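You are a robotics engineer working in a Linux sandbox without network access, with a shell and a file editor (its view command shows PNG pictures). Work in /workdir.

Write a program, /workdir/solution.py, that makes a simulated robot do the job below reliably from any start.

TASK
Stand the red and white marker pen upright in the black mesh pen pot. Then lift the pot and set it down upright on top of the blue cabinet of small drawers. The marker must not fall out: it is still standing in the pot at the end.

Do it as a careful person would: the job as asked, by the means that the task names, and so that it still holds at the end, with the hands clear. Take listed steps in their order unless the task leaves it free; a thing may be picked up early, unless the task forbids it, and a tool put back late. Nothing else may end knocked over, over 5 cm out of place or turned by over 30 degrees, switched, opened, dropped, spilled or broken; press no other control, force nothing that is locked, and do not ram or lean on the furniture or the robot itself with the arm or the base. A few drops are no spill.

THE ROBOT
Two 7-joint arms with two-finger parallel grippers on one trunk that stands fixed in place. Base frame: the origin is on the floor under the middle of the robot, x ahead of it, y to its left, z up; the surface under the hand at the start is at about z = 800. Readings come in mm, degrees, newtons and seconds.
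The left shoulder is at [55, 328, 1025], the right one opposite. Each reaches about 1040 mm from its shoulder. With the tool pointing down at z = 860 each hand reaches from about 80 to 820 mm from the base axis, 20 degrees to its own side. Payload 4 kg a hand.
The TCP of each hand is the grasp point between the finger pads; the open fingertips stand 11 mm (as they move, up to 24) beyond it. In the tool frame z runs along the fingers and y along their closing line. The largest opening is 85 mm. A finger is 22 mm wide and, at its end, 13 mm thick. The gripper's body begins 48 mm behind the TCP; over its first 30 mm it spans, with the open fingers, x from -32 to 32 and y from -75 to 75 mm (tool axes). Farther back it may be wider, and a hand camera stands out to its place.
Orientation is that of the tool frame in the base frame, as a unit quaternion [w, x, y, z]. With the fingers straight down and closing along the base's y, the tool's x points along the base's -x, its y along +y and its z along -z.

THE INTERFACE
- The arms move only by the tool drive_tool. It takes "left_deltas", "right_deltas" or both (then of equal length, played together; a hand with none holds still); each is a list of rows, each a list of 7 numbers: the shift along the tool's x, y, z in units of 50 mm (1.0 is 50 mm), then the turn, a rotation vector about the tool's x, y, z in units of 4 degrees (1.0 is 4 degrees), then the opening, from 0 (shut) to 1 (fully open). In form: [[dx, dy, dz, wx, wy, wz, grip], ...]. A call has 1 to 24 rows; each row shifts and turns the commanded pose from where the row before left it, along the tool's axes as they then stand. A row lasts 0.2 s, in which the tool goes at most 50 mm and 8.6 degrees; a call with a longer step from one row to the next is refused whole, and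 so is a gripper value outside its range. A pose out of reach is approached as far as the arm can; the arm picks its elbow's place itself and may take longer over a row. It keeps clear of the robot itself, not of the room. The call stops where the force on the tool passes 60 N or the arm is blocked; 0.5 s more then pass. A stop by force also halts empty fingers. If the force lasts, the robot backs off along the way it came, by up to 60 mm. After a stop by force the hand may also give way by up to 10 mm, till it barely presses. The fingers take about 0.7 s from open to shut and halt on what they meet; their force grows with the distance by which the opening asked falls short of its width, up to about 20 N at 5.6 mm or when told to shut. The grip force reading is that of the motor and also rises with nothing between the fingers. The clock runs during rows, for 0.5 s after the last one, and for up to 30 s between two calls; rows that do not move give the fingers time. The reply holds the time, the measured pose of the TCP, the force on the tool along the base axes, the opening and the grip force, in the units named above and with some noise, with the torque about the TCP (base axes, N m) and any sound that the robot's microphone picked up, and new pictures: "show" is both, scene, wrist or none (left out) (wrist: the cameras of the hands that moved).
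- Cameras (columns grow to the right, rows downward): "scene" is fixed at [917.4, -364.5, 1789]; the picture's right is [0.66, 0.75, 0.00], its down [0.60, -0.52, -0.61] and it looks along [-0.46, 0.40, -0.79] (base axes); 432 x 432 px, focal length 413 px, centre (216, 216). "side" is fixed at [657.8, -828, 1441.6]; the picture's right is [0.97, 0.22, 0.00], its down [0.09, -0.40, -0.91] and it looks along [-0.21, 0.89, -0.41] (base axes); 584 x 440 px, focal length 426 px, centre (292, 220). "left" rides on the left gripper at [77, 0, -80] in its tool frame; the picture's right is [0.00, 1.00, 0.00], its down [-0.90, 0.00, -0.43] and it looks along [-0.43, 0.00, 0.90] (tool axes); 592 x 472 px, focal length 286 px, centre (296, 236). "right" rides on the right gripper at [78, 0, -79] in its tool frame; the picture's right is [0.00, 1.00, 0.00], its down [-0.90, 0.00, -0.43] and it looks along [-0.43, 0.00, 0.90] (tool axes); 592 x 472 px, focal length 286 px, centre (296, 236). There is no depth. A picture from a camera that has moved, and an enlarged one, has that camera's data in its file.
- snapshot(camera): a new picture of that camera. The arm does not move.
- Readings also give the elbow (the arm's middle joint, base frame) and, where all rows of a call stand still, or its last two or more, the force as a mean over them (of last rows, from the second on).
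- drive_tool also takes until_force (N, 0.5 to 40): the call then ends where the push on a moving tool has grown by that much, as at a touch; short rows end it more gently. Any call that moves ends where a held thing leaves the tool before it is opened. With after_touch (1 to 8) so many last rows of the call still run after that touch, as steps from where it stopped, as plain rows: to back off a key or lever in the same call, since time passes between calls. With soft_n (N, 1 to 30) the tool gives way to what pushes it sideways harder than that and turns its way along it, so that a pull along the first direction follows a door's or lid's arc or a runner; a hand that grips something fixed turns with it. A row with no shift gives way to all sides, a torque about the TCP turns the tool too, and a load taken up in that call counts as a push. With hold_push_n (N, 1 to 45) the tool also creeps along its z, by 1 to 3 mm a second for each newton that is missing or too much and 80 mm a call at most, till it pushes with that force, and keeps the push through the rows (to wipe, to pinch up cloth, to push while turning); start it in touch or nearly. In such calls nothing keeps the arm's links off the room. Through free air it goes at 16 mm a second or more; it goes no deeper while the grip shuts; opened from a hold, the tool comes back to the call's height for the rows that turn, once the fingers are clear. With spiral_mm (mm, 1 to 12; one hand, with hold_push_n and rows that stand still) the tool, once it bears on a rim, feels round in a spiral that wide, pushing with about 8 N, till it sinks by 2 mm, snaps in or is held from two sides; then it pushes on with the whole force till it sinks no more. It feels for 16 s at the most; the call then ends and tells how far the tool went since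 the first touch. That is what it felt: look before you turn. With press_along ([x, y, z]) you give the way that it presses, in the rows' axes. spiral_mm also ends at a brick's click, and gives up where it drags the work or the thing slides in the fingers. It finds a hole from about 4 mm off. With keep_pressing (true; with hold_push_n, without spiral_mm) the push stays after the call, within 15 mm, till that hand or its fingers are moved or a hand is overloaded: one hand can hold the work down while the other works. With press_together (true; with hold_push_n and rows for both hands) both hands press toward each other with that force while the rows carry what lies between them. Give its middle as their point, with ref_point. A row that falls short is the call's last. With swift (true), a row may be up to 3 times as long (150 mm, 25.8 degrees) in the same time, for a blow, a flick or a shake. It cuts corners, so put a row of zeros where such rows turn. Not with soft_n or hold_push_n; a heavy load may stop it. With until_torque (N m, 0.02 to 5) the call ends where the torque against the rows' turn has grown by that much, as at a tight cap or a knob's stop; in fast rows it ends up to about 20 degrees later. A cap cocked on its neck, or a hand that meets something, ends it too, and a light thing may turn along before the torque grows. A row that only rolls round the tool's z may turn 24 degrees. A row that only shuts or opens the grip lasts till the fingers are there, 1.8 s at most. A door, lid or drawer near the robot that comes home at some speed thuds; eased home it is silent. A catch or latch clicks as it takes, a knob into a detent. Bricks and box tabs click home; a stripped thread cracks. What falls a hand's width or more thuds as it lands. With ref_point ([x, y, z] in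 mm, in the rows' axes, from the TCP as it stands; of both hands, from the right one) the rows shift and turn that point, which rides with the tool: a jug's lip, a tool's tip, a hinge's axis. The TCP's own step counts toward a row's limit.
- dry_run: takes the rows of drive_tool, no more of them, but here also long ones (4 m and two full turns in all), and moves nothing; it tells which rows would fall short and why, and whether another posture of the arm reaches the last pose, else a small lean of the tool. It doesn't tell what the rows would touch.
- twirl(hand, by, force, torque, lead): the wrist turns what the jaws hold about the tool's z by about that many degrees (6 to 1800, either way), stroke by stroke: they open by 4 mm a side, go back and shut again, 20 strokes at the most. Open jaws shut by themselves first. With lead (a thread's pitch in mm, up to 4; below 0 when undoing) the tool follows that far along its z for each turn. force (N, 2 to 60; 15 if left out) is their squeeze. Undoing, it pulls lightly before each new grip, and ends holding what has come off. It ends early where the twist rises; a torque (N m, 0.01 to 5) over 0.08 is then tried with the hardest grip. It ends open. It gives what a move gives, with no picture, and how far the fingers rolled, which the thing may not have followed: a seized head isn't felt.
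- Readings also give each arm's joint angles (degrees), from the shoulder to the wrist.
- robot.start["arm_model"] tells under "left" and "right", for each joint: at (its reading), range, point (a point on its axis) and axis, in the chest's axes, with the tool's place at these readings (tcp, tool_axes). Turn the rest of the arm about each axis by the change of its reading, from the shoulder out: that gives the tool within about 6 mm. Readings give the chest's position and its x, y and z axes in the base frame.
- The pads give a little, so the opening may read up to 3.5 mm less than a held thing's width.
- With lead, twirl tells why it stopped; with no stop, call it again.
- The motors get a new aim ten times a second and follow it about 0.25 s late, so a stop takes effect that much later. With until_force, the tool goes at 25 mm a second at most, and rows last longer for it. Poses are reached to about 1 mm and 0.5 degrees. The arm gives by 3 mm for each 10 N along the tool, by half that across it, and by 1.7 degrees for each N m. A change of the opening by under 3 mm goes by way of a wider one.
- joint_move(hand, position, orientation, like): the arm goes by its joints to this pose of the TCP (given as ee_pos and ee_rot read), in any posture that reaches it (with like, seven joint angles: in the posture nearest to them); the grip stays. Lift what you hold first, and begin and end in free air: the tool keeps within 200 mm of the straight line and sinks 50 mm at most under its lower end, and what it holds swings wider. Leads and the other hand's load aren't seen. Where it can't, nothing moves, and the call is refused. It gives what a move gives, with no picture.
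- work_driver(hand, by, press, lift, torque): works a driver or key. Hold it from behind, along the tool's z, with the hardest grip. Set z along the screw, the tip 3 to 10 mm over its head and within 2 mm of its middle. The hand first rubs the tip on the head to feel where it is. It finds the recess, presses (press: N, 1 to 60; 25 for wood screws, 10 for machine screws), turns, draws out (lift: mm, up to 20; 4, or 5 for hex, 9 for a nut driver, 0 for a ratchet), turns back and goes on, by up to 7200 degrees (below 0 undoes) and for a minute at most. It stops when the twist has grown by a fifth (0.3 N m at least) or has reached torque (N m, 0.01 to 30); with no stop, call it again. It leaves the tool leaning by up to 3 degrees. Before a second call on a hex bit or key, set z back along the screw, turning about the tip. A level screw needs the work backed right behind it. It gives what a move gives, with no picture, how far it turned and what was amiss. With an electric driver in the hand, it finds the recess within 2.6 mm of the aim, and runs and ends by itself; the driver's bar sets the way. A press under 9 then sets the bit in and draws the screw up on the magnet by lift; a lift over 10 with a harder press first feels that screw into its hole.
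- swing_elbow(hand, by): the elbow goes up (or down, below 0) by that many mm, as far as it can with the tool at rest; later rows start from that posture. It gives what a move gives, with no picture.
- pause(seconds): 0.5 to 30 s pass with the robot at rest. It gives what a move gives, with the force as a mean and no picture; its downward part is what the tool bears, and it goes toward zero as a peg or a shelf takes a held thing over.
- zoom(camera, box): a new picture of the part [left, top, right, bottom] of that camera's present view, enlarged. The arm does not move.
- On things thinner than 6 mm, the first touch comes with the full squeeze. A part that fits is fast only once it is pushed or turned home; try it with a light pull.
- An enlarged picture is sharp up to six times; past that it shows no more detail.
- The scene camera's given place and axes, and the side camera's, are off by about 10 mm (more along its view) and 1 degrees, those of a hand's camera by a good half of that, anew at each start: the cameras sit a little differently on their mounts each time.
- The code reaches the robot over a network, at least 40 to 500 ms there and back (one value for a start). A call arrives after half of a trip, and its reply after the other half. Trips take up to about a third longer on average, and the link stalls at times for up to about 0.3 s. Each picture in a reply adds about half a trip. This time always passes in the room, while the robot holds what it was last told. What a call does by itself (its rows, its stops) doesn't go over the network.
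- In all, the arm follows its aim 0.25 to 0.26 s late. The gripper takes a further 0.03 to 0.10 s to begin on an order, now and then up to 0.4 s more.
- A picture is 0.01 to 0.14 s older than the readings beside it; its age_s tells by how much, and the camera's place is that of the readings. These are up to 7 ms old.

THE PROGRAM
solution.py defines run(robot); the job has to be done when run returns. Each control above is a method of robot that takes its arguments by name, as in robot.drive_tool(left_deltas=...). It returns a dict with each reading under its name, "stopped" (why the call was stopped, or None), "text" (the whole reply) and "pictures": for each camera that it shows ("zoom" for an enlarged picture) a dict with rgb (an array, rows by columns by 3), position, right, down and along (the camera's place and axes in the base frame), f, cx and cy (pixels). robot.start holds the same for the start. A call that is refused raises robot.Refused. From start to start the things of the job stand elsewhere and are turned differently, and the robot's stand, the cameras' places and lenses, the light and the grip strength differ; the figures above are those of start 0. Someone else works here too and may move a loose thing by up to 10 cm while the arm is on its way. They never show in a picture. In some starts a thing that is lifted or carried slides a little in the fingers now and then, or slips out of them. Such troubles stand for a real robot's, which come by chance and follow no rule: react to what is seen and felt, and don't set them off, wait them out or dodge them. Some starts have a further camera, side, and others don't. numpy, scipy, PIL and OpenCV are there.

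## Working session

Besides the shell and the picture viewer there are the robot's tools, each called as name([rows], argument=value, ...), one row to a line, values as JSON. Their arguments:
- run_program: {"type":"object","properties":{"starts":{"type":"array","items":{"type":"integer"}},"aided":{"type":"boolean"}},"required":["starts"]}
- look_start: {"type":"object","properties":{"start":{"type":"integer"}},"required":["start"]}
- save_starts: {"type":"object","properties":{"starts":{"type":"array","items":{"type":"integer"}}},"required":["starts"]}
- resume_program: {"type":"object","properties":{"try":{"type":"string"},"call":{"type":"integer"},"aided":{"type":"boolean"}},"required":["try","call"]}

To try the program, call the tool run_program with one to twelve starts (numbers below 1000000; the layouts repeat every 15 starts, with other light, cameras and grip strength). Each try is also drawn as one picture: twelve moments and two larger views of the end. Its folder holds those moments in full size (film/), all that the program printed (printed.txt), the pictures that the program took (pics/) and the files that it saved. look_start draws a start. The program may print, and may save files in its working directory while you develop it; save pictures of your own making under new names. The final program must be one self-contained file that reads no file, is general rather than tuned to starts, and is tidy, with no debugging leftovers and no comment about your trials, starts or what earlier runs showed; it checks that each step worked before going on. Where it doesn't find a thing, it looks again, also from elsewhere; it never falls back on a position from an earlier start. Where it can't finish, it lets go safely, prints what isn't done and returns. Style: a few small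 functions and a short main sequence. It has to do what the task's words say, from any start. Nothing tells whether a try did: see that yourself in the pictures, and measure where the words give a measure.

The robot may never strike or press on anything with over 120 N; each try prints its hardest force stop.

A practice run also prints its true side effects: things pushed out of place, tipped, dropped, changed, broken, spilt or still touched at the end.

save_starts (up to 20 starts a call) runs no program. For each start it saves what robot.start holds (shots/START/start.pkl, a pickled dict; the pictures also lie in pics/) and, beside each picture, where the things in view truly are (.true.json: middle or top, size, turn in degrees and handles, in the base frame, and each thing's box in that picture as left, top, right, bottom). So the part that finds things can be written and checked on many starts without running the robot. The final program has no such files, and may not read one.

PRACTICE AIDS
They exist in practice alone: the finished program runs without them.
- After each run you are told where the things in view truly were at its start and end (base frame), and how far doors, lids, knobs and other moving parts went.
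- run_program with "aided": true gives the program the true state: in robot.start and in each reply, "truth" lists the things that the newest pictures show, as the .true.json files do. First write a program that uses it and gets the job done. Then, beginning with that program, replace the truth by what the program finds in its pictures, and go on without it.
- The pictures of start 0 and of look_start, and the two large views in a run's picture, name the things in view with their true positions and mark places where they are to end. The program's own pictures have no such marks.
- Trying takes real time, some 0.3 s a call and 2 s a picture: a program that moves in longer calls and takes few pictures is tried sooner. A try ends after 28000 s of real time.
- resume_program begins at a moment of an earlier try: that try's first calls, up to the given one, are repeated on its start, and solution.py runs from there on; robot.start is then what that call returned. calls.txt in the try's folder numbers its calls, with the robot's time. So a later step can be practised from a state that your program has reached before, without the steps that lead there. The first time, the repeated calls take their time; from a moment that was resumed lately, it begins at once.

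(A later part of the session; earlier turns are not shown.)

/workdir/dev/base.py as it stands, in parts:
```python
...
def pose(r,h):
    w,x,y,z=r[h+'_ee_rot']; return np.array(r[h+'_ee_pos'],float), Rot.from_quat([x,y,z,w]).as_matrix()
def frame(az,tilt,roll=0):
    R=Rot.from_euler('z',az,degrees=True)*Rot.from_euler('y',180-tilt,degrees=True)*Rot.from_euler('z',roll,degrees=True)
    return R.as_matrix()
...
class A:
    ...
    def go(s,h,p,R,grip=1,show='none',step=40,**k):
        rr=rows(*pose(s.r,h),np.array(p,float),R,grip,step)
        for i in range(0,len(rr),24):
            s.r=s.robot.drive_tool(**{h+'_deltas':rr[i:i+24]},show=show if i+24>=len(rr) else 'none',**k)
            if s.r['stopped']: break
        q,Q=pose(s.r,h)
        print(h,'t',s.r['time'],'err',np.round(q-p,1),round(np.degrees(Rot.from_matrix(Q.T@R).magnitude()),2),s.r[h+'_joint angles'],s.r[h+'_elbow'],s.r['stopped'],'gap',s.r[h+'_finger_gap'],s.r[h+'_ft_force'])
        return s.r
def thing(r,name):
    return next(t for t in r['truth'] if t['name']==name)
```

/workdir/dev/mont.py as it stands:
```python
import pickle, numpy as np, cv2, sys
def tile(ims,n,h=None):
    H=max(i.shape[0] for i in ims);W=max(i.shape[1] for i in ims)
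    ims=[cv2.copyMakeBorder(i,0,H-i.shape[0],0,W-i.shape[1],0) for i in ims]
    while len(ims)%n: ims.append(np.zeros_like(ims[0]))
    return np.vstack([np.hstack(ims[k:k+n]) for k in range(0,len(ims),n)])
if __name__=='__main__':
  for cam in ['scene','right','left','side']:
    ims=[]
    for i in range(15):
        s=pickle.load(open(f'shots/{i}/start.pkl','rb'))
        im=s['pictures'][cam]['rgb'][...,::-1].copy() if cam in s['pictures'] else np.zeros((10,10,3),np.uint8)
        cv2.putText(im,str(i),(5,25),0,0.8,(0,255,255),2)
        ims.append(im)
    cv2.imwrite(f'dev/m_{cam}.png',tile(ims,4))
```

```bash
cd /workdir; ls -R runs/002_start2 | head -60; head -c 5000 runs/002_start2/printed.txt; cat runs/002_start2/calls.txt | cut -c1-200
```

```text
runs/002_start2:
calls.txt
film
film.png
pics
printed.txt
solution.py

runs/002_start2/film:
00_0s.png
01_6s.png
02_6s.png
03_12s.png
04_17s.png
05_17s.png
06_19s.png
07_19s.png
08_20s.png
09_24s.png
10_24s.png
11_25s.png

runs/002_start2/pics:
000_left.json
000_left.png
000_right.json
000_right.png
000_scene.json
000_scene.png
000_side.json
000_side.png
004_zoom.json
004_zoom.png
005_right.json
005_right.png
006_right.json
006_right.png
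009_right.json
009_right.png
010_right.json
010_right.png
010_scene.json
010_scene.png
011_zoom.json
011_zoom.png
015_right.json
015_right.png
015_scene.json
015_scene.png
016_right.json
016_right.png
016_scene.json
016_scene.png
017_zoom.json
017_zoom.png
018_side.json
018_side.png
019_right.json
019_right.png
019_scene.json
<class 'list'> ['marker pen', 'pen pot', 'small parts cabinet top', 'top left small parts cabinet drawer', 'second left small parts cabinet drawer', 'third left small parts cabinet drawer', 'top second small parts cabinet drawer', 'second second small parts cabinet drawer']
{'stopped': None, 'text': 'right hand would fall short: row 1 (row 1: joint 7 at its end (1 is at the shoulder); short by 282.0 mm and 0.0 degrees; no clear posture reaches the last pose from here)', 'right hand would fall short': 'row 1 (row 1: joint 7 at its end (1 is at the shoulder); short by 282.0 mm and 0.0 degrees; no clear posture reaches the last pose from here)', 'truth': [{'name': 'marker pen', 'centre': [610.0, -196.0, 809.0], 'size': [135.0, 20.0, 18.0], 'yaw': 133.0, 'tilt': 0, 'foot_top_z': [800.0, 818.0]}, {'name': 'pen pot', 'centre': [579.0, -45.0, 849.0], 'size': [80.0, 80.0, 98.0], 'yaw': 132.0, 'tilt': 0, 'foot_top_z': [800.0, 898.0]}, {'name': 'small parts cabinet top', 'top': [819.0, 253.0, 1100.0], 'size': [388.0, 148.0], 'yaw': -45.0}, {'name': 'top left small parts cabinet drawer', 'centre': [712.0, 352.0, 1048.0], 'handles': [[654.0, 294.0, 1063.0]], 'moves': 'slides', 'axis': [-0.71, -0.71, 0.0], 'now': 0.0, 'shut_open': [0.0, 125.0]}, {'name': 'second left small parts cabinet drawer', 'centre': [712.0, 352.0, 975.0], 'handles': [[654.0, 294.0, 990.0]], 'moves': 'slides', 'axis': [-0.71, -0.71, 0.0], 'now': 0.0, 'shut_open': [0.0, 125.0]}, {'name': 'third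 left small parts cabinet drawer', 'centre': [712.0, 352.0, 902.0], 'handles': [[654.0, 294.0, 917.0]], 'moves': 'slides', 'axis': [-0.71, -0.71, 0.0], 'now': 0.0, 'shut_open': [0.0, 125.0]}, {'name': 'top second small parts cabinet drawer', 'centre': [781.0, 284.0, 1048.0], 'handles': [[722.0, 225.0, 1063.0]], 'moves': 'slides', 'axis': [-0.71, -0.71, 0.0], 'now': 0.0, 'shut_open': [0.0, 125.0]}, {'name': 'second second small parts cabinet drawer', 'centre': [781.0, 284.0, 975.0], 'handles': [[722.0, 225.0, 990.0]], 'moves': 'slides', 'axis': [-0.71, -0.71, 0.0], 'now': 0.0, 'shut_open': [0.0, 125.0]}], 'pictures': {}}
{'stopped': None, 'text': 'right hand would fall short: row 1 (row 1: joint 6, 7 at its end (1 is at the shoulder); short by 298.0 mm and 126.0 degrees; another posture of the arm reaches the last pose)', 'right hand would fall short': 'row 1 (row 1: joint 6, 7 at its end (1 is at the shoulder); short by 298.0 mm and 126.0 degrees; another posture of the arm reaches the last pose)', 'truth': [{'name': 'marker pen', 'centre': [610.0, -196.0, 809.0], 'size': [135.0, 20.0, 18.0], 'yaw': 133.0, 'tilt': 0, 'foot_top_z': [800.0, 818.0]}, {'name': 'pen pot', 'centre': [579.0, -45.0, 849.0], 'size': [80.0, 80.0, 98.0], 'yaw': 132.0, 'tilt': 0, 'foot_top_z': [800.0, 898.0]}, {'name': 'small parts cabinet top', 'top': [819.0, 253.0, 1100.0], 'size': [388.0, 148.0], 'yaw': -45.0}, {'name': 'top left small parts cabinet drawer', 'centre': [712.0, 352.0, 1048.0], 'handles': [[654.0, 294.0, 1063.0]], 'moves': 'slides', 'axis': [-0.71, -0.71, 0.0], 'now': 0.0, 'shut_open': [0.0, 125.0]}, {'name': 'second left small parts cabinet drawer', 'centre': [712.0, 352.0, 975.0], 'handles': [[654.0, 294.0, 990.0]], 'moves': 'slides', 'axis': [-0.71, -0.71, 0.0], 'now': 0.0, 'shut_open':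 [0.0, 125.0]}, {'name': 'third left small parts cabinet drawer', 'centre': [712.0, 352.0, 902.0], 'handles': [[654.0, 294.0, 917.0]], 'moves': 'slides', 'axis': [-0.71, -0.71, 0.0], 'now': 0.0, 'shut_open': [0.0, 125.0]}, {'name': 'top second small parts cabinet drawer', 'centre': [781.0, 284.0, 1048.0], 'handles': [[722.0, 225.0, 1063.0]], 'moves': 'slides', 'axis': [-0.71, -0.71, 0.0], 'now': 0.0, 'shut_open': [0.0, 125.0]}, {'name': 'second second small parts cabinet drawer', 'centre': [781.0, 284.0, 975.0], 'handles': [[722.0, 225.0, 990.0]], 'moves': 'slides', 'axis': [-0.71, -0.71, 0.0], 'now': 0.0, 'shut_open': [0.0, 125.0]}], 'pictures': {}}
{'stopped': None, 'text': 'every row is in reach', 'every row is in reach': '', 'truth': [{'name': 'marker pen', 'centre': [610.0, -196.0, 809.0], 'size': [135.0, 20.0, 18.0], 'yaw': 133.0, 'tilt': 0, 'foot_top_z': [800.0, 818.0]}, {'name': 'pen pot', 'centre': [579.0, -45.0, 849.0], 'size': [80.0, 80.0, 98.0], 'yaw': 132.0, 'tilt': 0, 'foot_top_z': [800.0, 898.0]}, {'name': 'small parts cabinet top', 'top': [819.0, 253.0, 1100.0], 'size': [388.0, 148.0], 'yaw': -45.0}, {'name': 'top left small parts cabinet drawer', 'centre': [712.0, 352.0, 1048.0], 'handles': [[654.0, 294.0, 1063.0]], 'moves': 'slides', 'axis': [-0.71, -0.71, 0.0], 'now': 0.0, 'shut_open': [0.0, 125.0]}, {'name': 'second left small parts cabinet drawer', 'centre': [712.0, 352.0, 975.0], 'handles': [[654.0, 294.0, 990.0]], 'moves': 'slides', 'axis': [-0.71, -0.71, 0.0], 'now': 0.0, 'shut_open': [0.0, 125.0]}, {'name': 'third left small parts cabinet drawer', 'centre': [712.0, 352.0, 902.0], 'handles': [[654.0, 294.0, 917.0]], 'moves': 'slides', 'axis': [-0.71, -0.71, 0.0], 1 0.2 s dry_run
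2 0.4 s dry_run
3 0.6 s dry_run
4 0.8 s zoom
5 1.1 s snapshot
6 3.7 s drive_tool
7 6.1 s drive_tool
8 9.1 s drive_tool
9 11.5 s drive_tool
10 11.9 s zoom
11 13.6 s drive_tool
12 16.9 s drive_tool
13 18.8 s drive_tool
14 20.2 s drive_tool
15 20.6 s zoom
16 20.9 s snapshot
17 23.7 s drive_tool
18 24.1 s zoom
19 24.5 s snapshot
```

View /workdir/runs/002_start2/film.png

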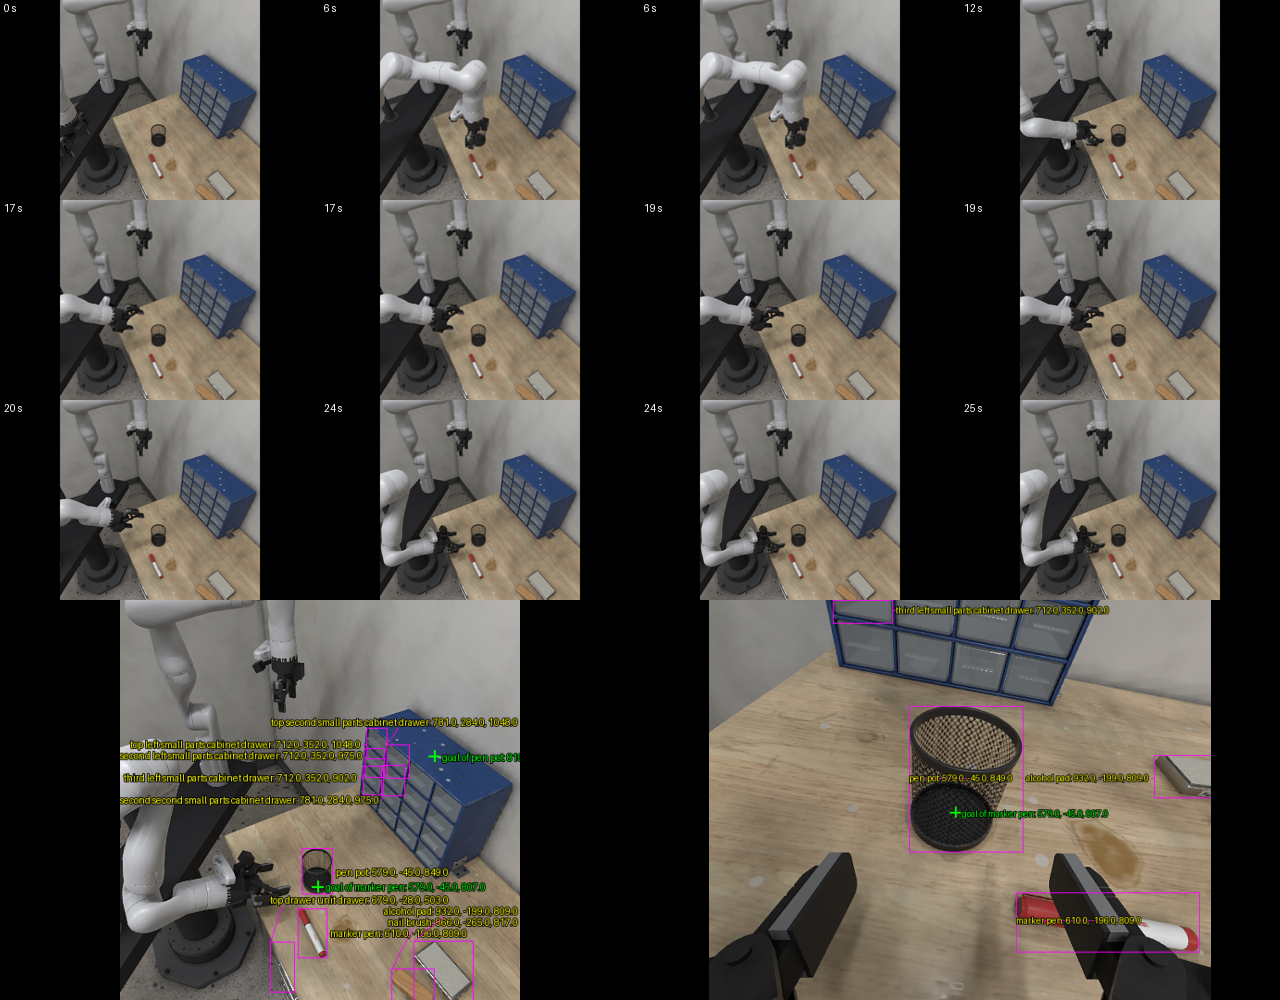

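```bash
cd /workdir/runs/002_start2/pics; cat 004_zoom.json 020_zoom.json; ls; python3 -c "
import sys; sys.path.insert(0,'/workdir/dev')
from mont import tile; import cv2
ims=[cv2.imread(f) for f in ['006_right.png','010_right.png','020_zoom.png','021_side.png']]
print([i.shape for i in ims])
cv2.imwrite('/workdir/dev/v.png',tile(ims,2))"
```

```text
{"position": [748.8, -588.2, 1688.2], "right": [0.9578, 0.2875, 0.0], "down": [0.1991, -0.6633, -0.7214], "along": [-0.2074, 0.691, -0.6925], "f": 1684.4, "cx": 69.1, "cy": -17.3, "age_s": 0.031}{"position": [460.2, -151.9, 1001.0], "right": [0.7566, -0.6383, 0.1422], "down": [-0.4067, -0.6296, -0.662], "along": [0.5121, 0.443, -0.7359], "f": 450.0, "cx": 289.7, "cy": 214.0, "age_s": 0.046}000_left.json
000_left.png
000_right.json
000_right.png
000_scene.json
000_scene.png
000_side.json
000_side.png
004_zoom.json
004_zoom.png
005_right.json
005_right.png
006_right.json
006_right.png
009_right.json
009_right.png
010_right.json
010_right.png
010_scene.json
010_scene.png
011_zoom.json
011_zoom.png
015_right.json
015_right.png
015_scene.json
015_scene.png
016_right.json
016_right.png
016_scene.json
016_scene.png
017_zoom.json
017_zoom.png
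018_side.json
018_side.png
019_right.json
019_right.png
019_scene.json
019_scene.png
020_zoom.json
020_zoom.png
021_side.json
021_side.png
[(472, 592, 3), (472, 592, 3), (472, 592, 3), (440, 584, 3)]
```

View /workdir/dev/v.png

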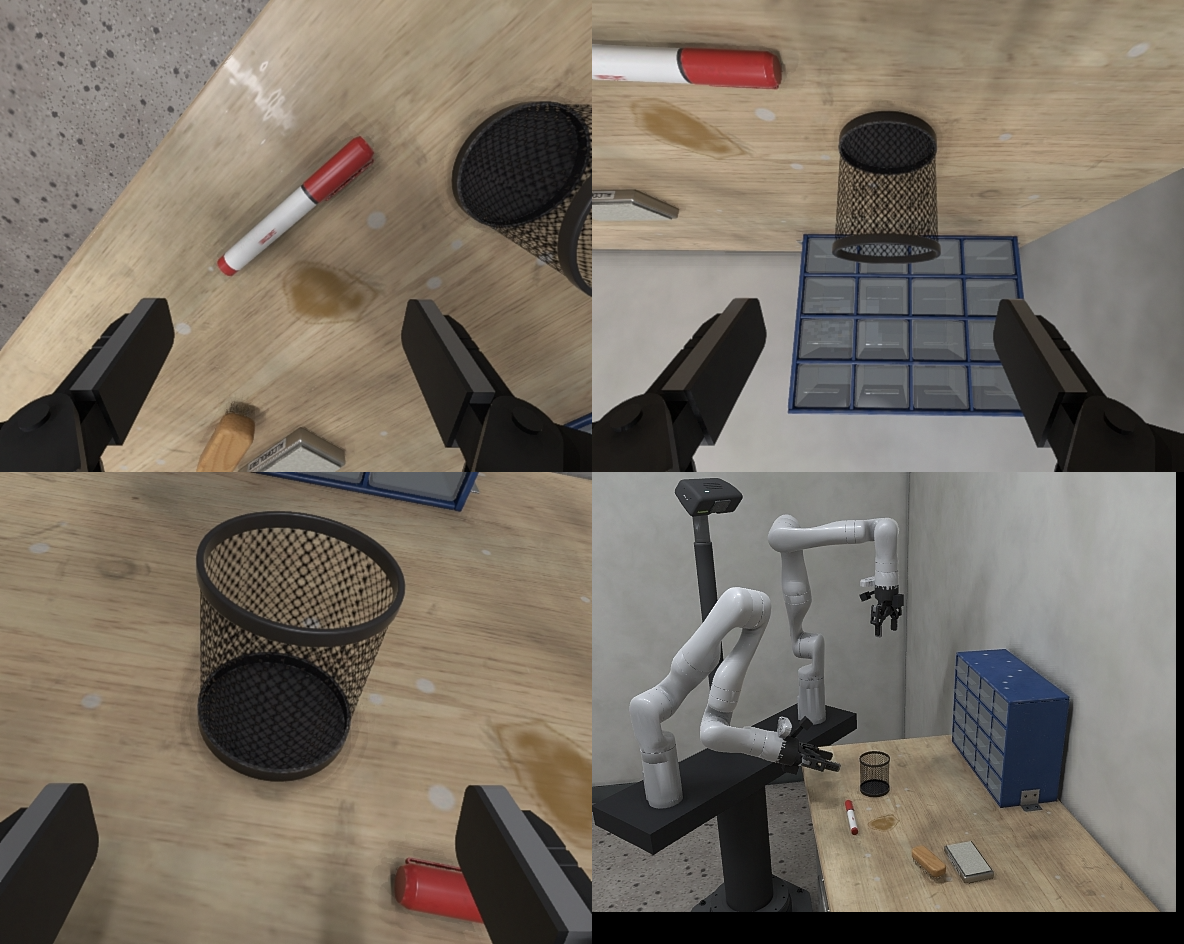

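```bash
cd /workdir; cat > dev/kin.py <<'E'
class Arm:
    def __init__(self, start, hand):
        m = start['arm_model'][hand]
        axes, origin = np.array(start['chest axes']), np.array(start['chest position'])
        self.at = np.array(m['at']); self.range = np.array(m['range'])
        self.point = np.array(m['point']) @ axes + origin
        self.axis = np.array(m['axis']) @ axes
        self.axis /= np.linalg.norm(self.axis, axis=1)[:, None]
        self.tcp = np.array(m['tcp']) @ axes + origin
        self.tool = Rot.from_matrix((np.array(m['tool_axes']) @ axes).T).as_matrix()
    def forward(self, q):
        q=np.atleast_2d(q)
        R, t = np.tile(np.eye(3), (len(q), 1, 1)), np.zeros((len(q), 3))
        pts, axs = [], []
        for j in range(7):
            pts.append(R @ self.point[j] + t); axs.append(R @ self.axis[j])
            R = R @ Rot.from_rotvec(np.radians(q[:, j] - self.at[j])[:, None] * self.axis[j]).as_matrix()
            t = pts[-1] - R @ self.point[j]
        return R @ self.tcp + t, R @ self.tool, np.stack(pts, 1), np.stack(axs, 1)
    def solve(self, p, R, q, n=40):
        q=np.atleast_2d(q).astype(float).copy()
        for _ in range(n):
            p0,R0,pts,axs=self.forward(q)
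            e=np.hstack([(p-p0)/300, Rot.from_matrix(R@R0.transpose(0,2,1)).as_rotvec()])
            J=np.concatenate([np.cross(axs,p0[:,None]-pts)/300,axs],2)
            dq=(J@np.linalg.solve(J.transpose(0,2,1)@J+1e-3*np.eye(6),e[...,None]))[...,0]
            dq*=np.minimum(1,0.4/np.maximum(np.abs(dq).max(1,keepdims=True),1e-9))
            q=np.clip(q+np.degrees(dq),self.range[:,0]+3,self.range[:,1]-3)
        return q,np.linalg.norm(e,axis=1)*300
E
cat dev/base.py dev/kin.py > dev/t.py; cat >> dev/t.py <<'E'
s=pickle.load(open('shots/2/start.pkl','rb'))
np.set_printoptions(precision=3,suppress=True)
for h in ('left','right'):
    a=Arm(s,h)
    p,R,pts,axs=a.forward(np.zeros(7)); print(h,p,R,pts,axs)
for q in ([-140.2, -53.5, -114.6, 68.4, -47.0, 84.9, -161.7],[-137.4, -24.2, -129.5, 133.7, -105.4, 52.0, -45.1]):
    p,R,pts,axs=a.forward(q); print(p,R,pts[0,3])
print(frame(45,50))
E
python3 dev/t.py
```

```text
left [[  60.126  328.707 2069.651]] [[[-1. -0. -0.]
  [ 0. -1. -0.]
  [-0. -0.  1.]]] [[[  60.1    330.1    896.6  ]
  [  60.128  335.445 1025.   ]
  [  60.088  341.809 1235.375]
  [  60.051  335.435 1445.778]
  [  60.091  329.043 1654.166]
  [  60.079  328.824 1760.151]
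  [  60.088  328.717 1927.551]]] [[[ 0.  0. -1.]
  [ 0.  1.  0.]
  [-0. -0.  1.]
  [-0.  1.  0.]
  [-0. -0.  1.]
  [ 0.  1.  0.]
  [-0. -0.  1.]]]
right [[  59.97  -328.368 2069.668]] [[[-1. -0.  0.]
  [ 0. -1.  0.]
  [ 0.  0.  1.]]] [[[  60.1   -329.9    896.6  ]
  [  60.051 -335.245 1025.   ]
  [  60.142 -341.599 1235.396]
  [  60.035 -335.15  1445.731]
  [  60.002 -328.814 1654.223]
  [  60.042 -328.623 1760.168]
  [  60.045 -328.382 1927.568]]] [[[ 0.  0.  1.]
  [-0.  1.  0.]
  [-0. -0. -1.]
  [ 0.  1. -0.]
  [-0. -0. -1.]
  [ 0.  1. -0.]
  [-0. -0. -1.]]]
[[ 610.224 -194.628  927.572]] [[[-1.    -0.    -0.004]
  [-0.     1.    -0.003]
  [ 0.004 -0.003 -1.   ]]] [ 313.313 -100.072 1270.669]
[[ 498.974 -126.124  948.206]] [[[-0.452 -0.707  0.544]
  [-0.459  0.707  0.538]
  [-0.765 -0.006 -0.644]]] [ 179.562 -198.473 1406.789]
[[-0.455 -0.707  0.542]
 [-0.455  0.707  0.542]
 [-0.766  0.    -0.643]]
```

```bash
cd /workdir; cat dev/base.py dev/kin.py > solution.py; cat >> solution.py <<'E'
def jm(a,h,p,R,like):
    K=Arm(a.robot.start,h)
    q,e=K.solve(np.array(p,float),R,like)
    x,y,z,w=Rot.from_matrix(R).as_quat()
    t=a.r['time']
    try:
        a.r=a.robot.joint_move(hand=h,position=[float(v) for v in p],orientation=[w,x,y,z],like=[float(v) for v in q[0]])
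    except a.robot.Refused as ex:
        print('REFUSED',ex, np.round(q,1),e); return
    pp,Q=pose(a.r,h)
    print('JM',h,round(a.r['time']-t,1),'s want',np.round(q[0]),np.round(e,1),'got',a.r[h+'_joint angles'],np.round(pp-p,1),round(np.degrees(Rot.from_matrix(Q.T@R).magnitude()),2),a.r['stopped'], [k for k in a.r if not k.startswith(('left_','right_'))])
def run(robot):
    a=A(robot)
    jm(a,'right',[480,-280,1050],frame(0,0,0),[0,30,0,90,0,60,0])
    jm(a,'left',[480,50,1150],frame(-90,100,180),[-30,30,0,90,-60,60,0])
    out=[]
    for roll,g in ((0,1),(90,1),(90,0.2),(-90,1),(170,0.2)):
        a.go('right',[480,-280,1050],frame(0,0,roll),g)
        r=robot.drive_tool(right_deltas=[[0,0,0,0,0,0,g]]*4); a.r=r
        s=robot.snapshot(camera='left')
        out.append((pose(r,'right'),s['pictures']['left'],r['right_finger_gap']))
        z=robot.zoom(camera='left',box=[146,100,446,340])
        out.append((pose(r,'right'),z['pictures']['zoom'],r['right_finger_gap']))
    pickle.dump(out,open('hand.pkl','wb'))
    jm(a,'left',[400,300,1200],frame(0,0,0),[0,10,0,90,0,60,0])
    jm(a,'right',[350,-350,1150],frame(0,0,0),[0,10,0,90,0,60,0])
    pot=np.array(thing(robot.start,'pen pot')['centre'])
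    jm(a,'left',pot+[-80,0,60],frame(0,65,180),[30,40,0,110,60,60,0])
    a.go('left',pot+[-80,0,20],frame(0,65,180),show='wrist')
    a.go('left',pot+[-80,0,350],frame(0,65,180))
    a.go('left',[750,200,1200],frame(10,65,180),show='both')
    a.go('left',[819,253,1160],frame(10,65,180),show='both')
    for i in range(2):
        a.r=robot.pause(seconds=2); print(a.r['left_joint angles'],a.r['right_joint angles'],a.r['left_ft_force'])
    jm(a,'left',[700,253,1000],frame(10,65,180),a.r['left_joint angles']) if 0 else None
E
```

```text
(no output)
```

run_program(starts=[2], aided=true)

```text
start 2: the program ran to its end; ended at 83 s after 32 calls; force stops 0; side effects: none; picture: runs/003_start2/film.png
truly, at the start (base frame, mm): marker pen middle [610.0, -196.0, 809.0], turned 133.0 degrees; pen pot middle [579.0, -45.0, 849.0], turned 132.0 degrees; small parts cabinet top top [819.0, 253.0, 1100.0], turned -45.0 degrees; top left small parts cabinet drawer middle [712.0, 352.0, 1048.0], slid to 0.0 (shut 0.0, open 125.0); second left small parts cabinet drawer middle [712.0, 352.0, 975.0], slid to 0.0 (shut 0.0, open 125.0); third left small parts cabinet drawer middle [712.0, 352.0, 902.0], slid to 0.0 (shut 0.0, open 125.0); top second small parts cabinet drawer middle [781.0, 284.0, 1048.0], slid to 0.0 (shut 0.0, open 125.0); second second small parts cabinet drawer middle [781.0, 284.0, 975.0], slid to 0.0 (shut 0.0, open 125.0)
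truly, at the end (base frame, mm): marker pen middle [610.0, -196.0, 809.0], turned 133.0 degrees; pen pot middle [579.0, -45.0, 849.0], turned 132.0 degrees; small parts cabinet top top [819.0, 253.0, 1100.0], turned -45.0 degrees; top second small parts cabinet drawer middle [781.0, 284.0, 1048.0], slid to 0.0 (shut 0.0, open 125.0); top third small parts cabinet drawer middle [850.0, 215.0, 1048.0], slid to 0.0 (shut 0.0, open 125.0); top left small parts cabinet drawer middle [712.0, 352.0, 1048.0], slid to 0.0 (shut 0.0, open 125.0); top right small parts cabinet drawer middle [918.0, 147.0, 1048.0], slid to 0.0 (shut 0.0, open 125.0); second second small parts cabinet drawer middle [781.0, 284.0, 975.0], slid to 0.0 (shut 0.0, open 125.0); second third small parts cabinet drawer middle [850.0, 215.0, 975.0], slid to 0.0 (shut 0.0, open 125.0); second left small parts cabinet drawer middle [712.0, 352.0, 975.0], slid to 0.0 (shut 0.0, open 125.0); second right small parts cabinet drawer middle [918.0, 147.0, 975.0], slid to 0.0 (shut 0.0, open 125.0); third second small parts cabinet drawer middle [781.0, 284.0, 902.0], slid to 0.0 (shut 0.0, open 125.0); third third small parts cabinet drawer middle [850.0, 215.0, 902.0], slid to 0.0 (shut 0.0, open 125.0); third left small parts cabinet drawer middle [712.0, 352.0, 902.0], slid to 0.0 (shut 0.0, open 125.0); third right small parts cabinet drawer middle [918.0, 147.0, 902.0], slid to 0.0 (shut 0.0, open 125.0); bottom second small parts cabinet drawer middle [781.0, 284.0, 829.0], slid to 0.0 (shut 0.0, open 125.0)
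truly, parts that move: top left small parts cabinet drawer slides from 0 (shut) to 125 (open) mm: 0 at the start, 0 to 0 on the way, 0 at the end; second left small parts cabinet drawer slides from 0 (shut) to 125 (open) mm: 0 at the start, 0 to 0 on the way, 0 at the end; third left small parts cabinet drawer slides from 0 (shut) to 125 (open) mm: 0 at the start, 0 to 0 on the way, 0 at the end; top second small parts cabinet drawer slides from 0 (shut) to 125 (open) mm: 0 at the start, 0 to 0 on the way, 0 at the end; second second small parts cabinet drawer slides from 0 (shut) to 125 (open) mm: 0 at the start, 0 to 0 on the way, 0 at the end; third second small parts cabinet drawer slides from 0 (shut) to 125 (open) mm: 0 at the start, 0 to 0 on the way, 0 at the end; third third small parts cabinet drawer slides from 0 (shut) to 125 (open) mm: 0 at the start, 0 to 0 on the way, 0 at the end; bottom second small parts cabinet drawer slides from 0 (shut) to 125 (open) mm: 0 at the start, 0 to 0 on the way, 0 at the end
JM right 16.7 s want [-24.  22. -45.  86.  15.  79. 159.] [0.] got [-24.9, 21.8, -45.7, 85.7, 15.8, 79.0, 158.1] [-0.1 -0.4  0. ] 0.16 None ['stopped', 'text', 'time', 'chest position', 'chest axes', 'truth', 'pictures']
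REFUSED it found no way there; nothing moved [[-22.7  40.7 -28.2 110.1 -85.2  83.6 146.9]] [6.2142993e-13]
right t 17.9 err [-0.2  0.5 -0.1] 0.26 [-24.8, 21.8, -45.7, 85.8, 15.7, 79.0, 158.0] [194.2, -401.0, 1415.6] None gap 85.2 [0.1, -0.1, -0.2]
right t 23.4 err [ 0.1  0.  -0.2] 0.65 [-12.1, 18.5, -26.1, 85.6, 8.1, 78.3, 75.9] [185.6, -364.7, 1425.6] None gap 85.2 [0.6, -0.4, 0.6]
right t 26.9 err [0.3 0.8 0. ] 0.49 [-12.3, 17.9, -26.1, 86.3, 7.8, 77.3, 75.4] [185.1, -363.4, 1427.5] None gap 16.4 [-0.2, -0.3, -0.1]
right t 35.7 err [0.3 0.5 0.5] 0.2 [11.2, 16.0, 6.0, 86.8, -1.6, 77.3, -95.0] [175.3, -312.7, 1431.7] None gap 85.1 [0.2, -0.3, 0.6]
right t 41.6 err [0.  0.1 0.3] 0.47 [-0.7, 16.5, -10.2, 86.4, 3.2, 77.3, 0.5] [176.8, -339.6, 1427.9] None gap 17.3 [0.0, -0.1, 1.0]
JM left 9.4 s want [  34.    4.   33.   74.   -2.  102. -172.] [51.] got [63.9, 7.4, 70.8, 74.8, -7.3, 103.0, -174.8] [0.1 0.4 0.3] 0.32 None ['stopped', 'text', 'time', 'chest position', 'chest axes', 'truth', 'pictures']
JM right 9.8 s want [  1.  -3.   4.  91.   0.  93. 172.] [62.3] got [58.3, -8.5, 53.3, 91.9, 6.9, 92.9, 175.1] [0.1 0.1 0.2] 0.36 None ['stopped', 'text', 'time', 'chest position', 'chest axes', 'truth', 'pictures']
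JM left 6.3 s want [  76.   44.   13.  115.   99.   50. -158.] [0.] got [75.1, 43.7, 11.5, 114.9, 100.0, 51.1, -157.7] [-0.2  0.1 -0.5] 0.27 None ['stopped', 'text', 'time', 'chest position', 'chest axes', 'truth', 'pictures']
left t 69.5 err [-1.2 -0.4 -0.7] 0.09 [74.6, 49.3, 10.6, 114.7, 103.0, 52.4, -164.5] [150.6, 25.2, 1296.9] None gap 85.3 [-0.1, 0.9, 0.0]
left t 72.3 err [2.5 1.3 4. ] 0.07 [70.9, 14.8, 5.7, 93.2, 69.2, 60.3, -97.0] [97.4, 231.4, 1430.9] None gap 85.3 [0.5, 0.0, 0.8]
left t 75.6 err [-0.3  0.8 -3.9] 0.21 [36.1, 21.0, 18.6, 86.4, 59.2, 26.5, -75.9] [187.3, 244.6, 1416.4] None gap 85.3 [1.0, -0.2, 1.4]
left t 77.3 err [-0.7  0.1 -1.1] 0.24 [25.3, 29.0, 17.4, 80.9, 55.6, 17.4, -71.0] [249.0, 246.8, 1390.1] None gap 85.3 [0.1, -0.8, 0.2]
[25.3, 28.9, 17.4, 80.9, 55.6, 17.4, -70.9] [58.3, -8.5, 53.3, 91.9, 6.9, 92.9, 175.1] [0.0, 1.2, -0.5]
[25.3, 28.9, 17.4, 80.9, 55.6, 17.4, -70.9] [58.3, -8.5, 53.3, 91.9, 6.9, 92.9, 175.1] [0.5, 0.0, 0.1]
```

```bash
cd /workdir; cat dev/base.py dev/kin.py > solution.py; cat >> solution.py <<'E'
def jm(a,h,p,R,like):
    K=Arm(a.robot.start,h)
    q,e=K.solve(np.array(p,float),R,like); q=q[0]
    q0=np.array(a.r[h+'_joint angles'])
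    n=int(np.ceil(np.abs(q-q0).max()/90))
    for i in range(1,n+1):
        qq=q0+(q-q0)*i/n
        pp,RR,_,_=K.forward(qq)
        x,y,z,w=Rot.from_matrix(RR[0]).as_quat()
        t=a.r['time']
        try:
            a.r=a.robot.joint_move(hand=h,position=[float(v) for v in pp[0]],orientation=[w,x,y,z],like=[float(v) for v in qq])
        except a.robot.Refused as ex:
            print('REFUSED',ex, np.round(qq,1),e,pp); return
        P,Q=pose(a.r,h)
        print('JM',h,round(a.r['time']-t,1),'s want',np.round(qq),np.round(e,1),'got',a.r[h+'_joint angles'],np.round(P-pp[0],1),a.r['stopped'])
def run(robot):
    a=A(robot)
    jm(a,'right',[480,-380,1050],frame(0,0,180),[0,30,0,90,0,60,0])
    jm(a,'left',[480,0,1120],frame(-90,110,180),[-10,30,0,90,60,60,0])
    out=[]
    for roll,g in ((180,1),(90,1),(90,0.2),(180,0.2)):
        a.go('right',[480,-380,1050],frame(0,0,roll),g)
        r=robot.drive_tool(right_deltas=[[0,0,0,0,0,0,g]]*4); a.r=r
        z=robot.zoom(camera='left',box=[146,80,446,320])
        out.append((pose(r,'right'),z['pictures']['zoom'],r['right_finger_gap']))
    pickle.dump(out,open('hand.pkl','wb'))
E
```

```text
(no output)
```

run_program(starts=[2])

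```text
start 2: the program ran to its end; ended at 37 s after 17 calls; force stops 0; side effects: none; picture: runs/004_start2/film.png
truly, at the start (base frame, mm): marker pen middle [610.0, -196.0, 809.0], turned 133.0 degrees; pen pot middle [579.0, -45.0, 849.0], turned 132.0 degrees; small parts cabinet top top [819.0, 253.0, 1100.0], turned -45.0 degrees; top left small parts cabinet drawer middle [712.0, 352.0, 1048.0], slid to 0.0 (shut 0.0, open 125.0); second left small parts cabinet drawer middle [712.0, 352.0, 975.0], slid to 0.0 (shut 0.0, open 125.0); third left small parts cabinet drawer middle [712.0, 352.0, 902.0], slid to 0.0 (shut 0.0, open 125.0); top second small parts cabinet drawer middle [781.0, 284.0, 1048.0], slid to 0.0 (shut 0.0, open 125.0); second second small parts cabinet drawer middle [781.0, 284.0, 975.0], slid to 0.0 (shut 0.0, open 125.0)
truly, at the end (base frame, mm): marker pen middle [610.0, -196.0, 809.0], turned 133.0 degrees; pen pot middle [579.0, -45.0, 849.0], turned 132.0 degrees; small parts cabinet top top [819.0, 253.0, 1100.0], turned -45.0 degrees; top left small parts cabinet drawer middle [712.0, 352.0, 1048.0], slid to 0.0 (shut 0.0, open 125.0)
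truly, parts that move: top left small parts cabinet drawer slides from 0 (shut) to 125 (open) mm: 0 at the start, 0 to 0 on the way, 0 at the end; second left small parts cabinet drawer slides from 0 (shut) to 125 (open) mm: 0 at the start, 0 to 0 on the way, 0 at the end; third left small parts cabinet drawer slides from 0 (shut) to 125 (open) mm: 0 at the start, 0 to 0 on the way, 0 at the end; top second small parts cabinet drawer slides from 0 (shut) to 125 (open) mm: 0 at the start, 0 to 0 on the way, 0 at the end; second second small parts cabinet drawer slides from 0 (shut) to 125 (open) mm: 0 at the start, 0 to 0 on the way, 0 at the end
JM right 5.0 s want [-57.   0. -41.  88.  -8.  85. -74.] [0.] got [-66.5, 0.8, -50.9, 88.0, -7.5, 84.8, -74.5] [-0.3  0.1 -0.1] None
JM right 5.0 s want [-7. 16.  1. 87. -0. 77.  7.] [0.] got [-7.7, 16.0, -1.0, 86.8, 0.2, 77.0, 6.8] [ 0.  -0.1  0. ] None
JM left 4.9 s want [-82.  -1. -64.  95. -38.  94. -74.] [0.] got [-81.0, -0.8, -63.3, 95.1, -37.4, 93.5, -74.6] [-0.2 -0.3 -0.1] None
JM left 4.9 s want [-57.  16. -49. 101. -57.  94.   4.] [0.] got [-56.2, 15.5, -47.2, 100.7, -57.7, 94.5, 4.4] [-0.4 -0.  -0.3] None
REFUSED it found no way there; nothing moved [-31.9  32.7 -33.  105.9 -76.9  94.5  82.3] [3.47965519e-13] [[ 427.2372678    96.17486358 1230.49122651]]
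right t 20.9 err [ 0.  -0.1  0. ] 0.11 [-7.7, 16.0, -0.9, 86.8, 0.2, 77.0, 6.8] [174.5, -351.7, 1428.9] None gap 85.2 [0.3, -0.4, 0.8]
right t 26.1 err [ 0.   0.1 -0.5] 0.11 [-18.7, 17.1, -16.1, 86.3, 4.8, 77.4, 92.2] [172.4, -371.4, 1427.2] None gap 85.2 [-0.1, 0.5, 1.2]
right t 29.3 err [0.2 0.3 0.5] 0.14 [-18.6, 17.0, -16.0, 86.1, 4.8, 77.6, 92.1] [175.8, -373.3, 1427.3] None gap 16.7 [-0.4, -0.1, -0.5]
right t 34.7 err [-0.2 -0.2  0.8] 0.32 [-7.5, 16.2, -0.5, 86.4, 0.0, 77.6, 7.0] [175.9, -350.8, 1432.1] None gap 16.7 [-0.1, 0.2, -0.6]
```

```bash
cd /workdir; cat dev/base.py dev/kin.py > dev/t.py; cat >> dev/t.py <<'E'
s=pickle.load(open('shots/2/start.pkl','rb'))
np.set_printoptions(precision=2,suppress=True)
a=Arm(s,'left')
q0=np.array([-56.2, 15.5, -47.2, 100.7, -57.7, 94.5, 4.4]);q1=np.array([-31.9,32.7,-33.,105.9,-76.9,94.5,82.3])
for f in np.linspace(0,1,5):
    p,R,pts,axs=a.forward(q0+f*(q1-q0)); print(p,R[0,:,2],R[0,:,0],pts[0,3],pts[0,5])
E
python3 dev/t.py; cat runs/004_start2/calls.txt | head; ls runs/004_start2 runs/004_start2/film
```

```text
[[ 375.51  152.48 1230.15]] [-0.1  -0.95 -0.29] [ 0.95 -0.01 -0.31] [ 113.99  423.88 1431.74] [ 407.32  446.7  1320.79]
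[[ 384.5   139.71 1237.96]] [-0.14 -0.98 -0.16] [ 0.99 -0.13 -0.06] [ 143.35  440.84 1422.41] [ 427.22  442.27 1287.17]
[[ 396.5   126.77 1241.22]] [-0.16 -0.99 -0.03] [ 0.96 -0.16  0.21] [ 176.12  451.85 1410.8 ] [ 446.22  432.09 1251.03]
[[ 411.01  112.56 1238.93]] [-0.17 -0.98  0.08] [ 0.89 -0.11  0.45] [ 211.15  456.37 1396.97] [ 462.99  416.56 1212.95]
[[ 427.13   96.13 1230.23]] [-0.16 -0.97  0.18] [ 0.77 -0.01  0.64] [ 247.22  454.07 1381.  ] [ 476.34  396.38 1173.52]
1 5.0 s joint_move
2 10.0 s joint_move
3 14.9 s joint_move
4 19.8 s joint_move
5 20.9 s drive_tool
6 22.4 s drive_tool
7 22.6 s zoom
8 26.1 s drive_tool
9 27.6 s drive_tool
10 27.8 s zoom
runs/004_start2:
calls.txt
film
film.png
hand.pkl
pics
printed.txt
solution.py

runs/004_start2/film:
00_0s.png
01_0s.png
02_10s.png
03_10s.png
04_20s.png
05_20s.png
06_26s.png
07_26s.png
08_31s.png
09_31s.png
10_37s.png
11_37s.png
```

View /workdir/runs/004_start2/film.png

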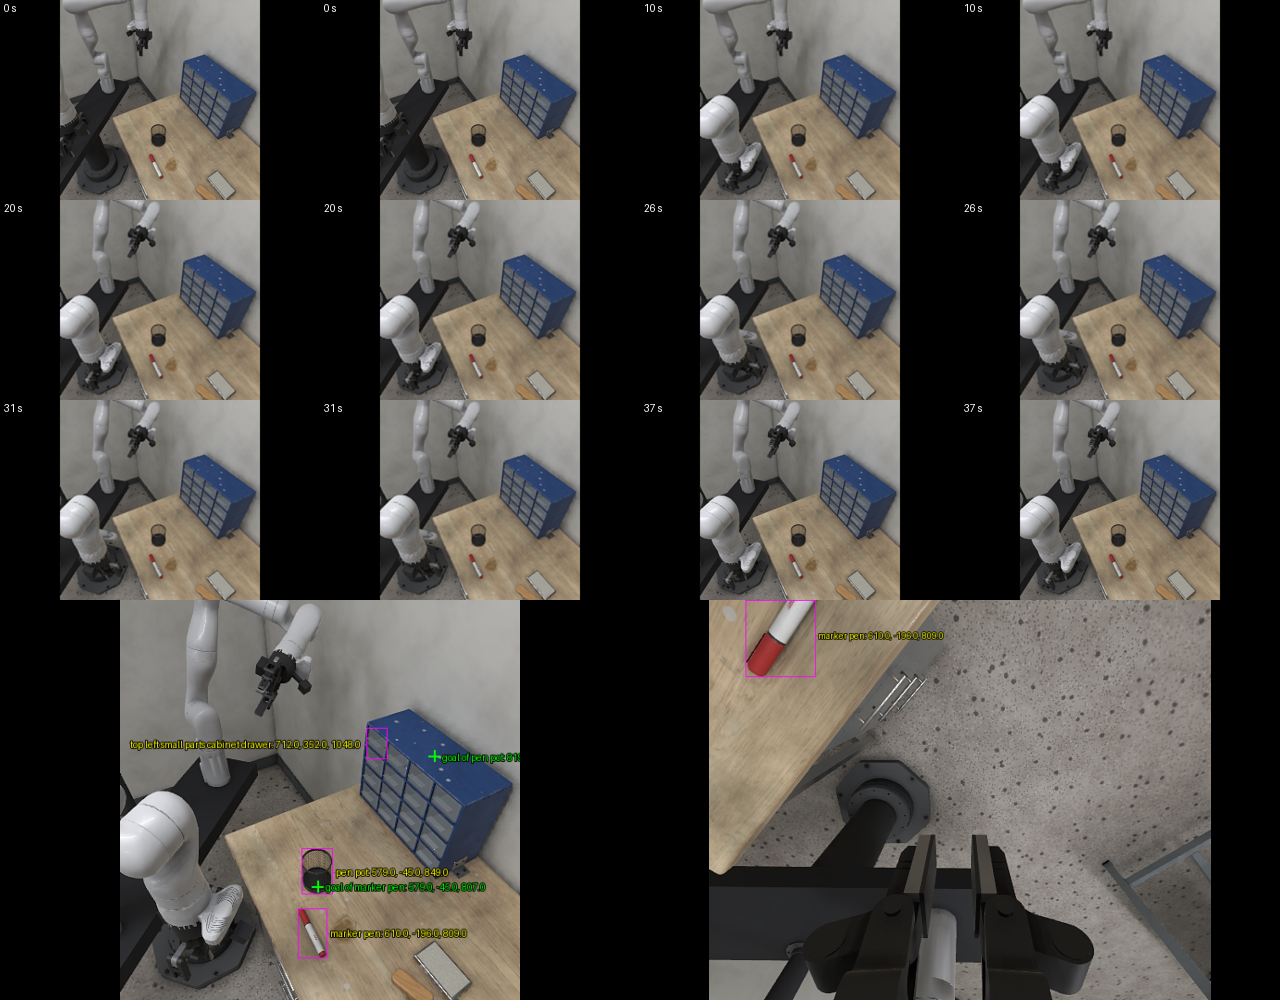

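```bash
cd /workdir; python3 - <<'E'
s=open('solution.py').read()
s=s[:s.index('def run(robot)')]+'''
def run(robot):
    a=A(robot)
    jm(a,'right',[480,-380,1100],frame(0,0,180),[0,30,0,90,0,60,0])
    for t in (60,80,90,100,110):
        print('tilt',t)
        jm(a,'right',[650,-380,1100],frame(0,t,180),a.r['right_joint angles'])
    jm(a,'right',[480,-380,1050],frame(0,0,180),[0,30,0,90,0,60,0])
    jm(a,'left',[480,0,1150],frame(-70,70,180),[-10,30,0,90,-60,60,60])
    a.go('left',[480,0,1120],frame(-90,110,180))
    out=[]
    for roll,g in ((180,1),(90,1),(90,0.2),(180,0.2)):
        a.go('right',[480,-380,1050],frame(0,0,roll),g)
        r=robot.drive_tool(right_deltas=[[0,0,0,0,0,0,g]]*4); a.r=r
        z=robot.zoom(camera='left',box=[146,80,446,320])
        out.append((pose(r,'right'),z['pictures']['zoom'],r['right_finger_gap']))
    pickle.dump(out,open('hand.pkl','wb'))
'''
open('solution.py','w').write(s)
E
```

```text
(no output)
```

run_program(starts=[2], aided=true)

```text
start 2: the program ran to its end; ended at 72 s after 27 calls; force stops 0; side effects: none; picture: runs/005_start2/film.png
truly, at the start (base frame, mm): marker pen middle [610.0, -196.0, 809.0], turned 133.0 degrees; pen pot middle [579.0, -45.0, 849.0], turned 132.0 degrees; small parts cabinet top top [819.0, 253.0, 1100.0], turned -45.0 degrees; top left small parts cabinet drawer middle [712.0, 352.0, 1048.0], slid to 0.0 (shut 0.0, open 125.0); second left small parts cabinet drawer middle [712.0, 352.0, 975.0], slid to 0.0 (shut 0.0, open 125.0); third left small parts cabinet drawer middle [712.0, 352.0, 902.0], slid to 0.0 (shut 0.0, open 125.0); top second small parts cabinet drawer middle [781.0, 284.0, 1048.0], slid to 0.0 (shut 0.0, open 125.0);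 second second small parts cabinet drawer middle [781.0, 284.0, 975.0], slid to 0.0 (shut 0.0, open 125.0)
truly, at the end (base frame, mm): marker pen middle [610.0, -196.0, 809.0], turned 133.0 degrees; pen pot middle [579.0, -45.0, 849.0], turned 132.0 degrees; small parts cabinet top top [819.0, 253.0, 1100.0], turned -45.0 degrees; top second small parts cabinet drawer middle [781.0, 284.0, 1048.0], slid to 0.0 (shut 0.0, open 125.0); top left small parts cabinet drawer middle [712.0, 352.0, 1048.0], slid to 0.0 (shut 0.0, open 125.0); top third small parts cabinet drawer middle [850.0, 215.0, 1048.0], slid to 0.0 (shut 0.0, open 125.0); second second small parts cabinet drawer middle [781.0, 284.0, 975.0], slid to 0.0 (shut 0.0, open 125.0); second left small parts cabinet drawer middle [712.0, 352.0, 975.0], slid to 0.0 (shut 0.0, open 125.0)
truly, parts that move: top left small parts cabinet drawer slides from 0 (shut) to 125 (open) mm: 0 at the start, 0 to 0 on the way, 0 at the end; second left small parts cabinet drawer slides from 0 (shut) to 125 (open) mm: 0 at the start, 0 to 0 on the way, 0 at the end; third left small parts cabinet drawer slides from 0 (shut) to 125 (open) mm: 0 at the start, 0 to 0 on the way, 0 at the end; top second small parts cabinet drawer slides from 0 (shut) to 125 (open) mm: 0 at the start, 0 to 0 on the way, 0 at the end; second second small parts cabinet drawer slides from 0 (shut) to 125 (open) mm: 0 at the start, 0 to 0 on the way, 0 at the end; kitchen scale tare button slides from 0 (shut) to 2 (open) mm: -0 at the start, -0 to -0 on the way, -0 at the end; third second small parts cabinet drawer slides from 0 (shut) to 125 (open) mm: 0 at the start, 0 to 0 on the way, 0 at the end; top third small parts cabinet drawer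 slides from 0 (shut) to 125 (open) mm: 0 at the start, 0 to 0 on the way, 0 at the end
.2, -7.9, 89.0, -74.2] [ 0.  -0.4  0.3] None
JM right 5.0 s want [-6. 15.  1. 79. -0. 86.  7.] [0.] got [-7.1, 15.0, -0.2, 79.0, 0.2, 85.9, 6.7] [ 0.2 -0.4  0.3] None
tilt 60
JM right 3.3 s want [-26.  15. -22.  97. -11.  40.  20.] [0.] got [-25.2, 14.5, -20.7, 97.0, -11.4, 40.1, 19.8] [ 0.4 -0.3  0. ] None
JM right 3.2 s want [-45.  14. -43. 115. -23.  -6.  32.] [0.] got [-44.1, 13.9, -42.2, 115.1, -24.1, -5.9, 33.4] [-0.  -0.1  0.3] None
tilt 80
JM right 3.1 s want [-55.  32. -61. 130.  -8. -49.  32.] [0.] got [-53.5, 30.4, -58.3, 130.0, -7.1, -48.5, 29.6] [ 0.6 -0.3  0.3] None
tilt 90
JM right 2.0 s want [-49.  41. -55. 134.   2. -70.  32.] [0.] got [-48.0, 39.6, -52.7, 134.3, 2.5, -69.6, 29.8] [ 0.4 -0.3 -0.2] None
tilt 100
JM right 1.9 s want [-44.  50. -48. 135.  12. -87.  33.] [0.] got [-43.2, 49.0, -46.8, 135.2, 12.2, -87.3, 31.7] [ 0.2 -0.1  0. ] None
tilt 110
JM right 1.6 s want [ -40.   59.  -42.  133.   23. -101.   35.] [0.] got [-39.8, 58.4, -42.2, 132.8, 23.1, -101.1, 35.2] [-0.2  0.1  0.2] None
JM right 5.4 s want [-23.  37. -21. 110.  11. -12.  21.] [0.] got [-23.8, 37.4, -21.6, 110.0, 10.2, -12.3, 22.9] [-0.4  0.   0.1] None
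JM right 5.4 s want [-7. 16.  1. 87. -0. 77.  7.] [0.] got [-7.1, 16.1, -0.1, 86.7, -0.1, 77.2, 6.9] [ 0.5 -0.2 -0.1] None
JM left 4.2 s want [-82. -11. -65.  96. -35.  83. -84.] [0.] got [-79.1, -9.2, -63.8, 96.0, -33.5, 81.4, -86.5] [ 0.3 -0.1  0.2] None
JM left 4.5 s want [-57.  -4. -50. 103. -53.  72. -16.] [0.] got [-55.5, -3.6, -48.0, 102.9, -53.2, 71.7, -16.0] [-0.1 -0.2  0.1] None
JM left 4.4 s want [-32.   4. -34. 109. -71.  61.  52.] [0.] got [-34.6, 3.9, -37.2, 109.2, -70.7, 61.1, 52.2] [ 0.1  0.2 -0.3] None
JM left 4.4 s want [ -7.  11. -19. 116. -88.  51. 120.] [0.] got [-7.4, 10.8, -20.1, 115.8, -88.6, 50.4, 120.7] [-0.5 -0.7  0. ] None
left t 55.5 err [-0.2  1.   0. ] 0.3 [-11.9, 51.0, -24.9, 111.3, -94.2, 89.2, 161.1] [377.6, 401.1, 1292.9] None gap 85.3 [0.3, 0.1, 1.5]
right t 56.4 err [0.1 0.9 1. ] 0.16 [-7.0, 16.0, -0.1, 86.6, -0.1, 77.4, 6.8] [174.4, -346.3, 1430.5] None gap 85.2 [0.3, 0.4, -1.0]
right t 61.7 err [-1.  -1.3 -0.5] 0.54 [-18.0, 16.9, -15.1, 86.4, 4.8, 77.4, 92.9] [172.6, -373.6, 1426.8] None gap 85.2 [0.2, 1.2, 0.0]
right t 64.9 err [-0.3  0.  -0.2] 0.23 [-18.0, 17.0, -15.0, 86.2, 4.4, 77.5, 92.5] [173.3, -371.8, 1428.5] None gap 16.7 [0.1, -0.5, 0.0]
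right t 70.1 err [ 0.8  0.6 -0.1] 0.11 [-6.7, 16.1, 0.2, 86.7, -0.1, 77.1, 7.0] [172.8, -348.2, 1429.8] None gap 16.7 [0.2, -0.3, 0.2]
```

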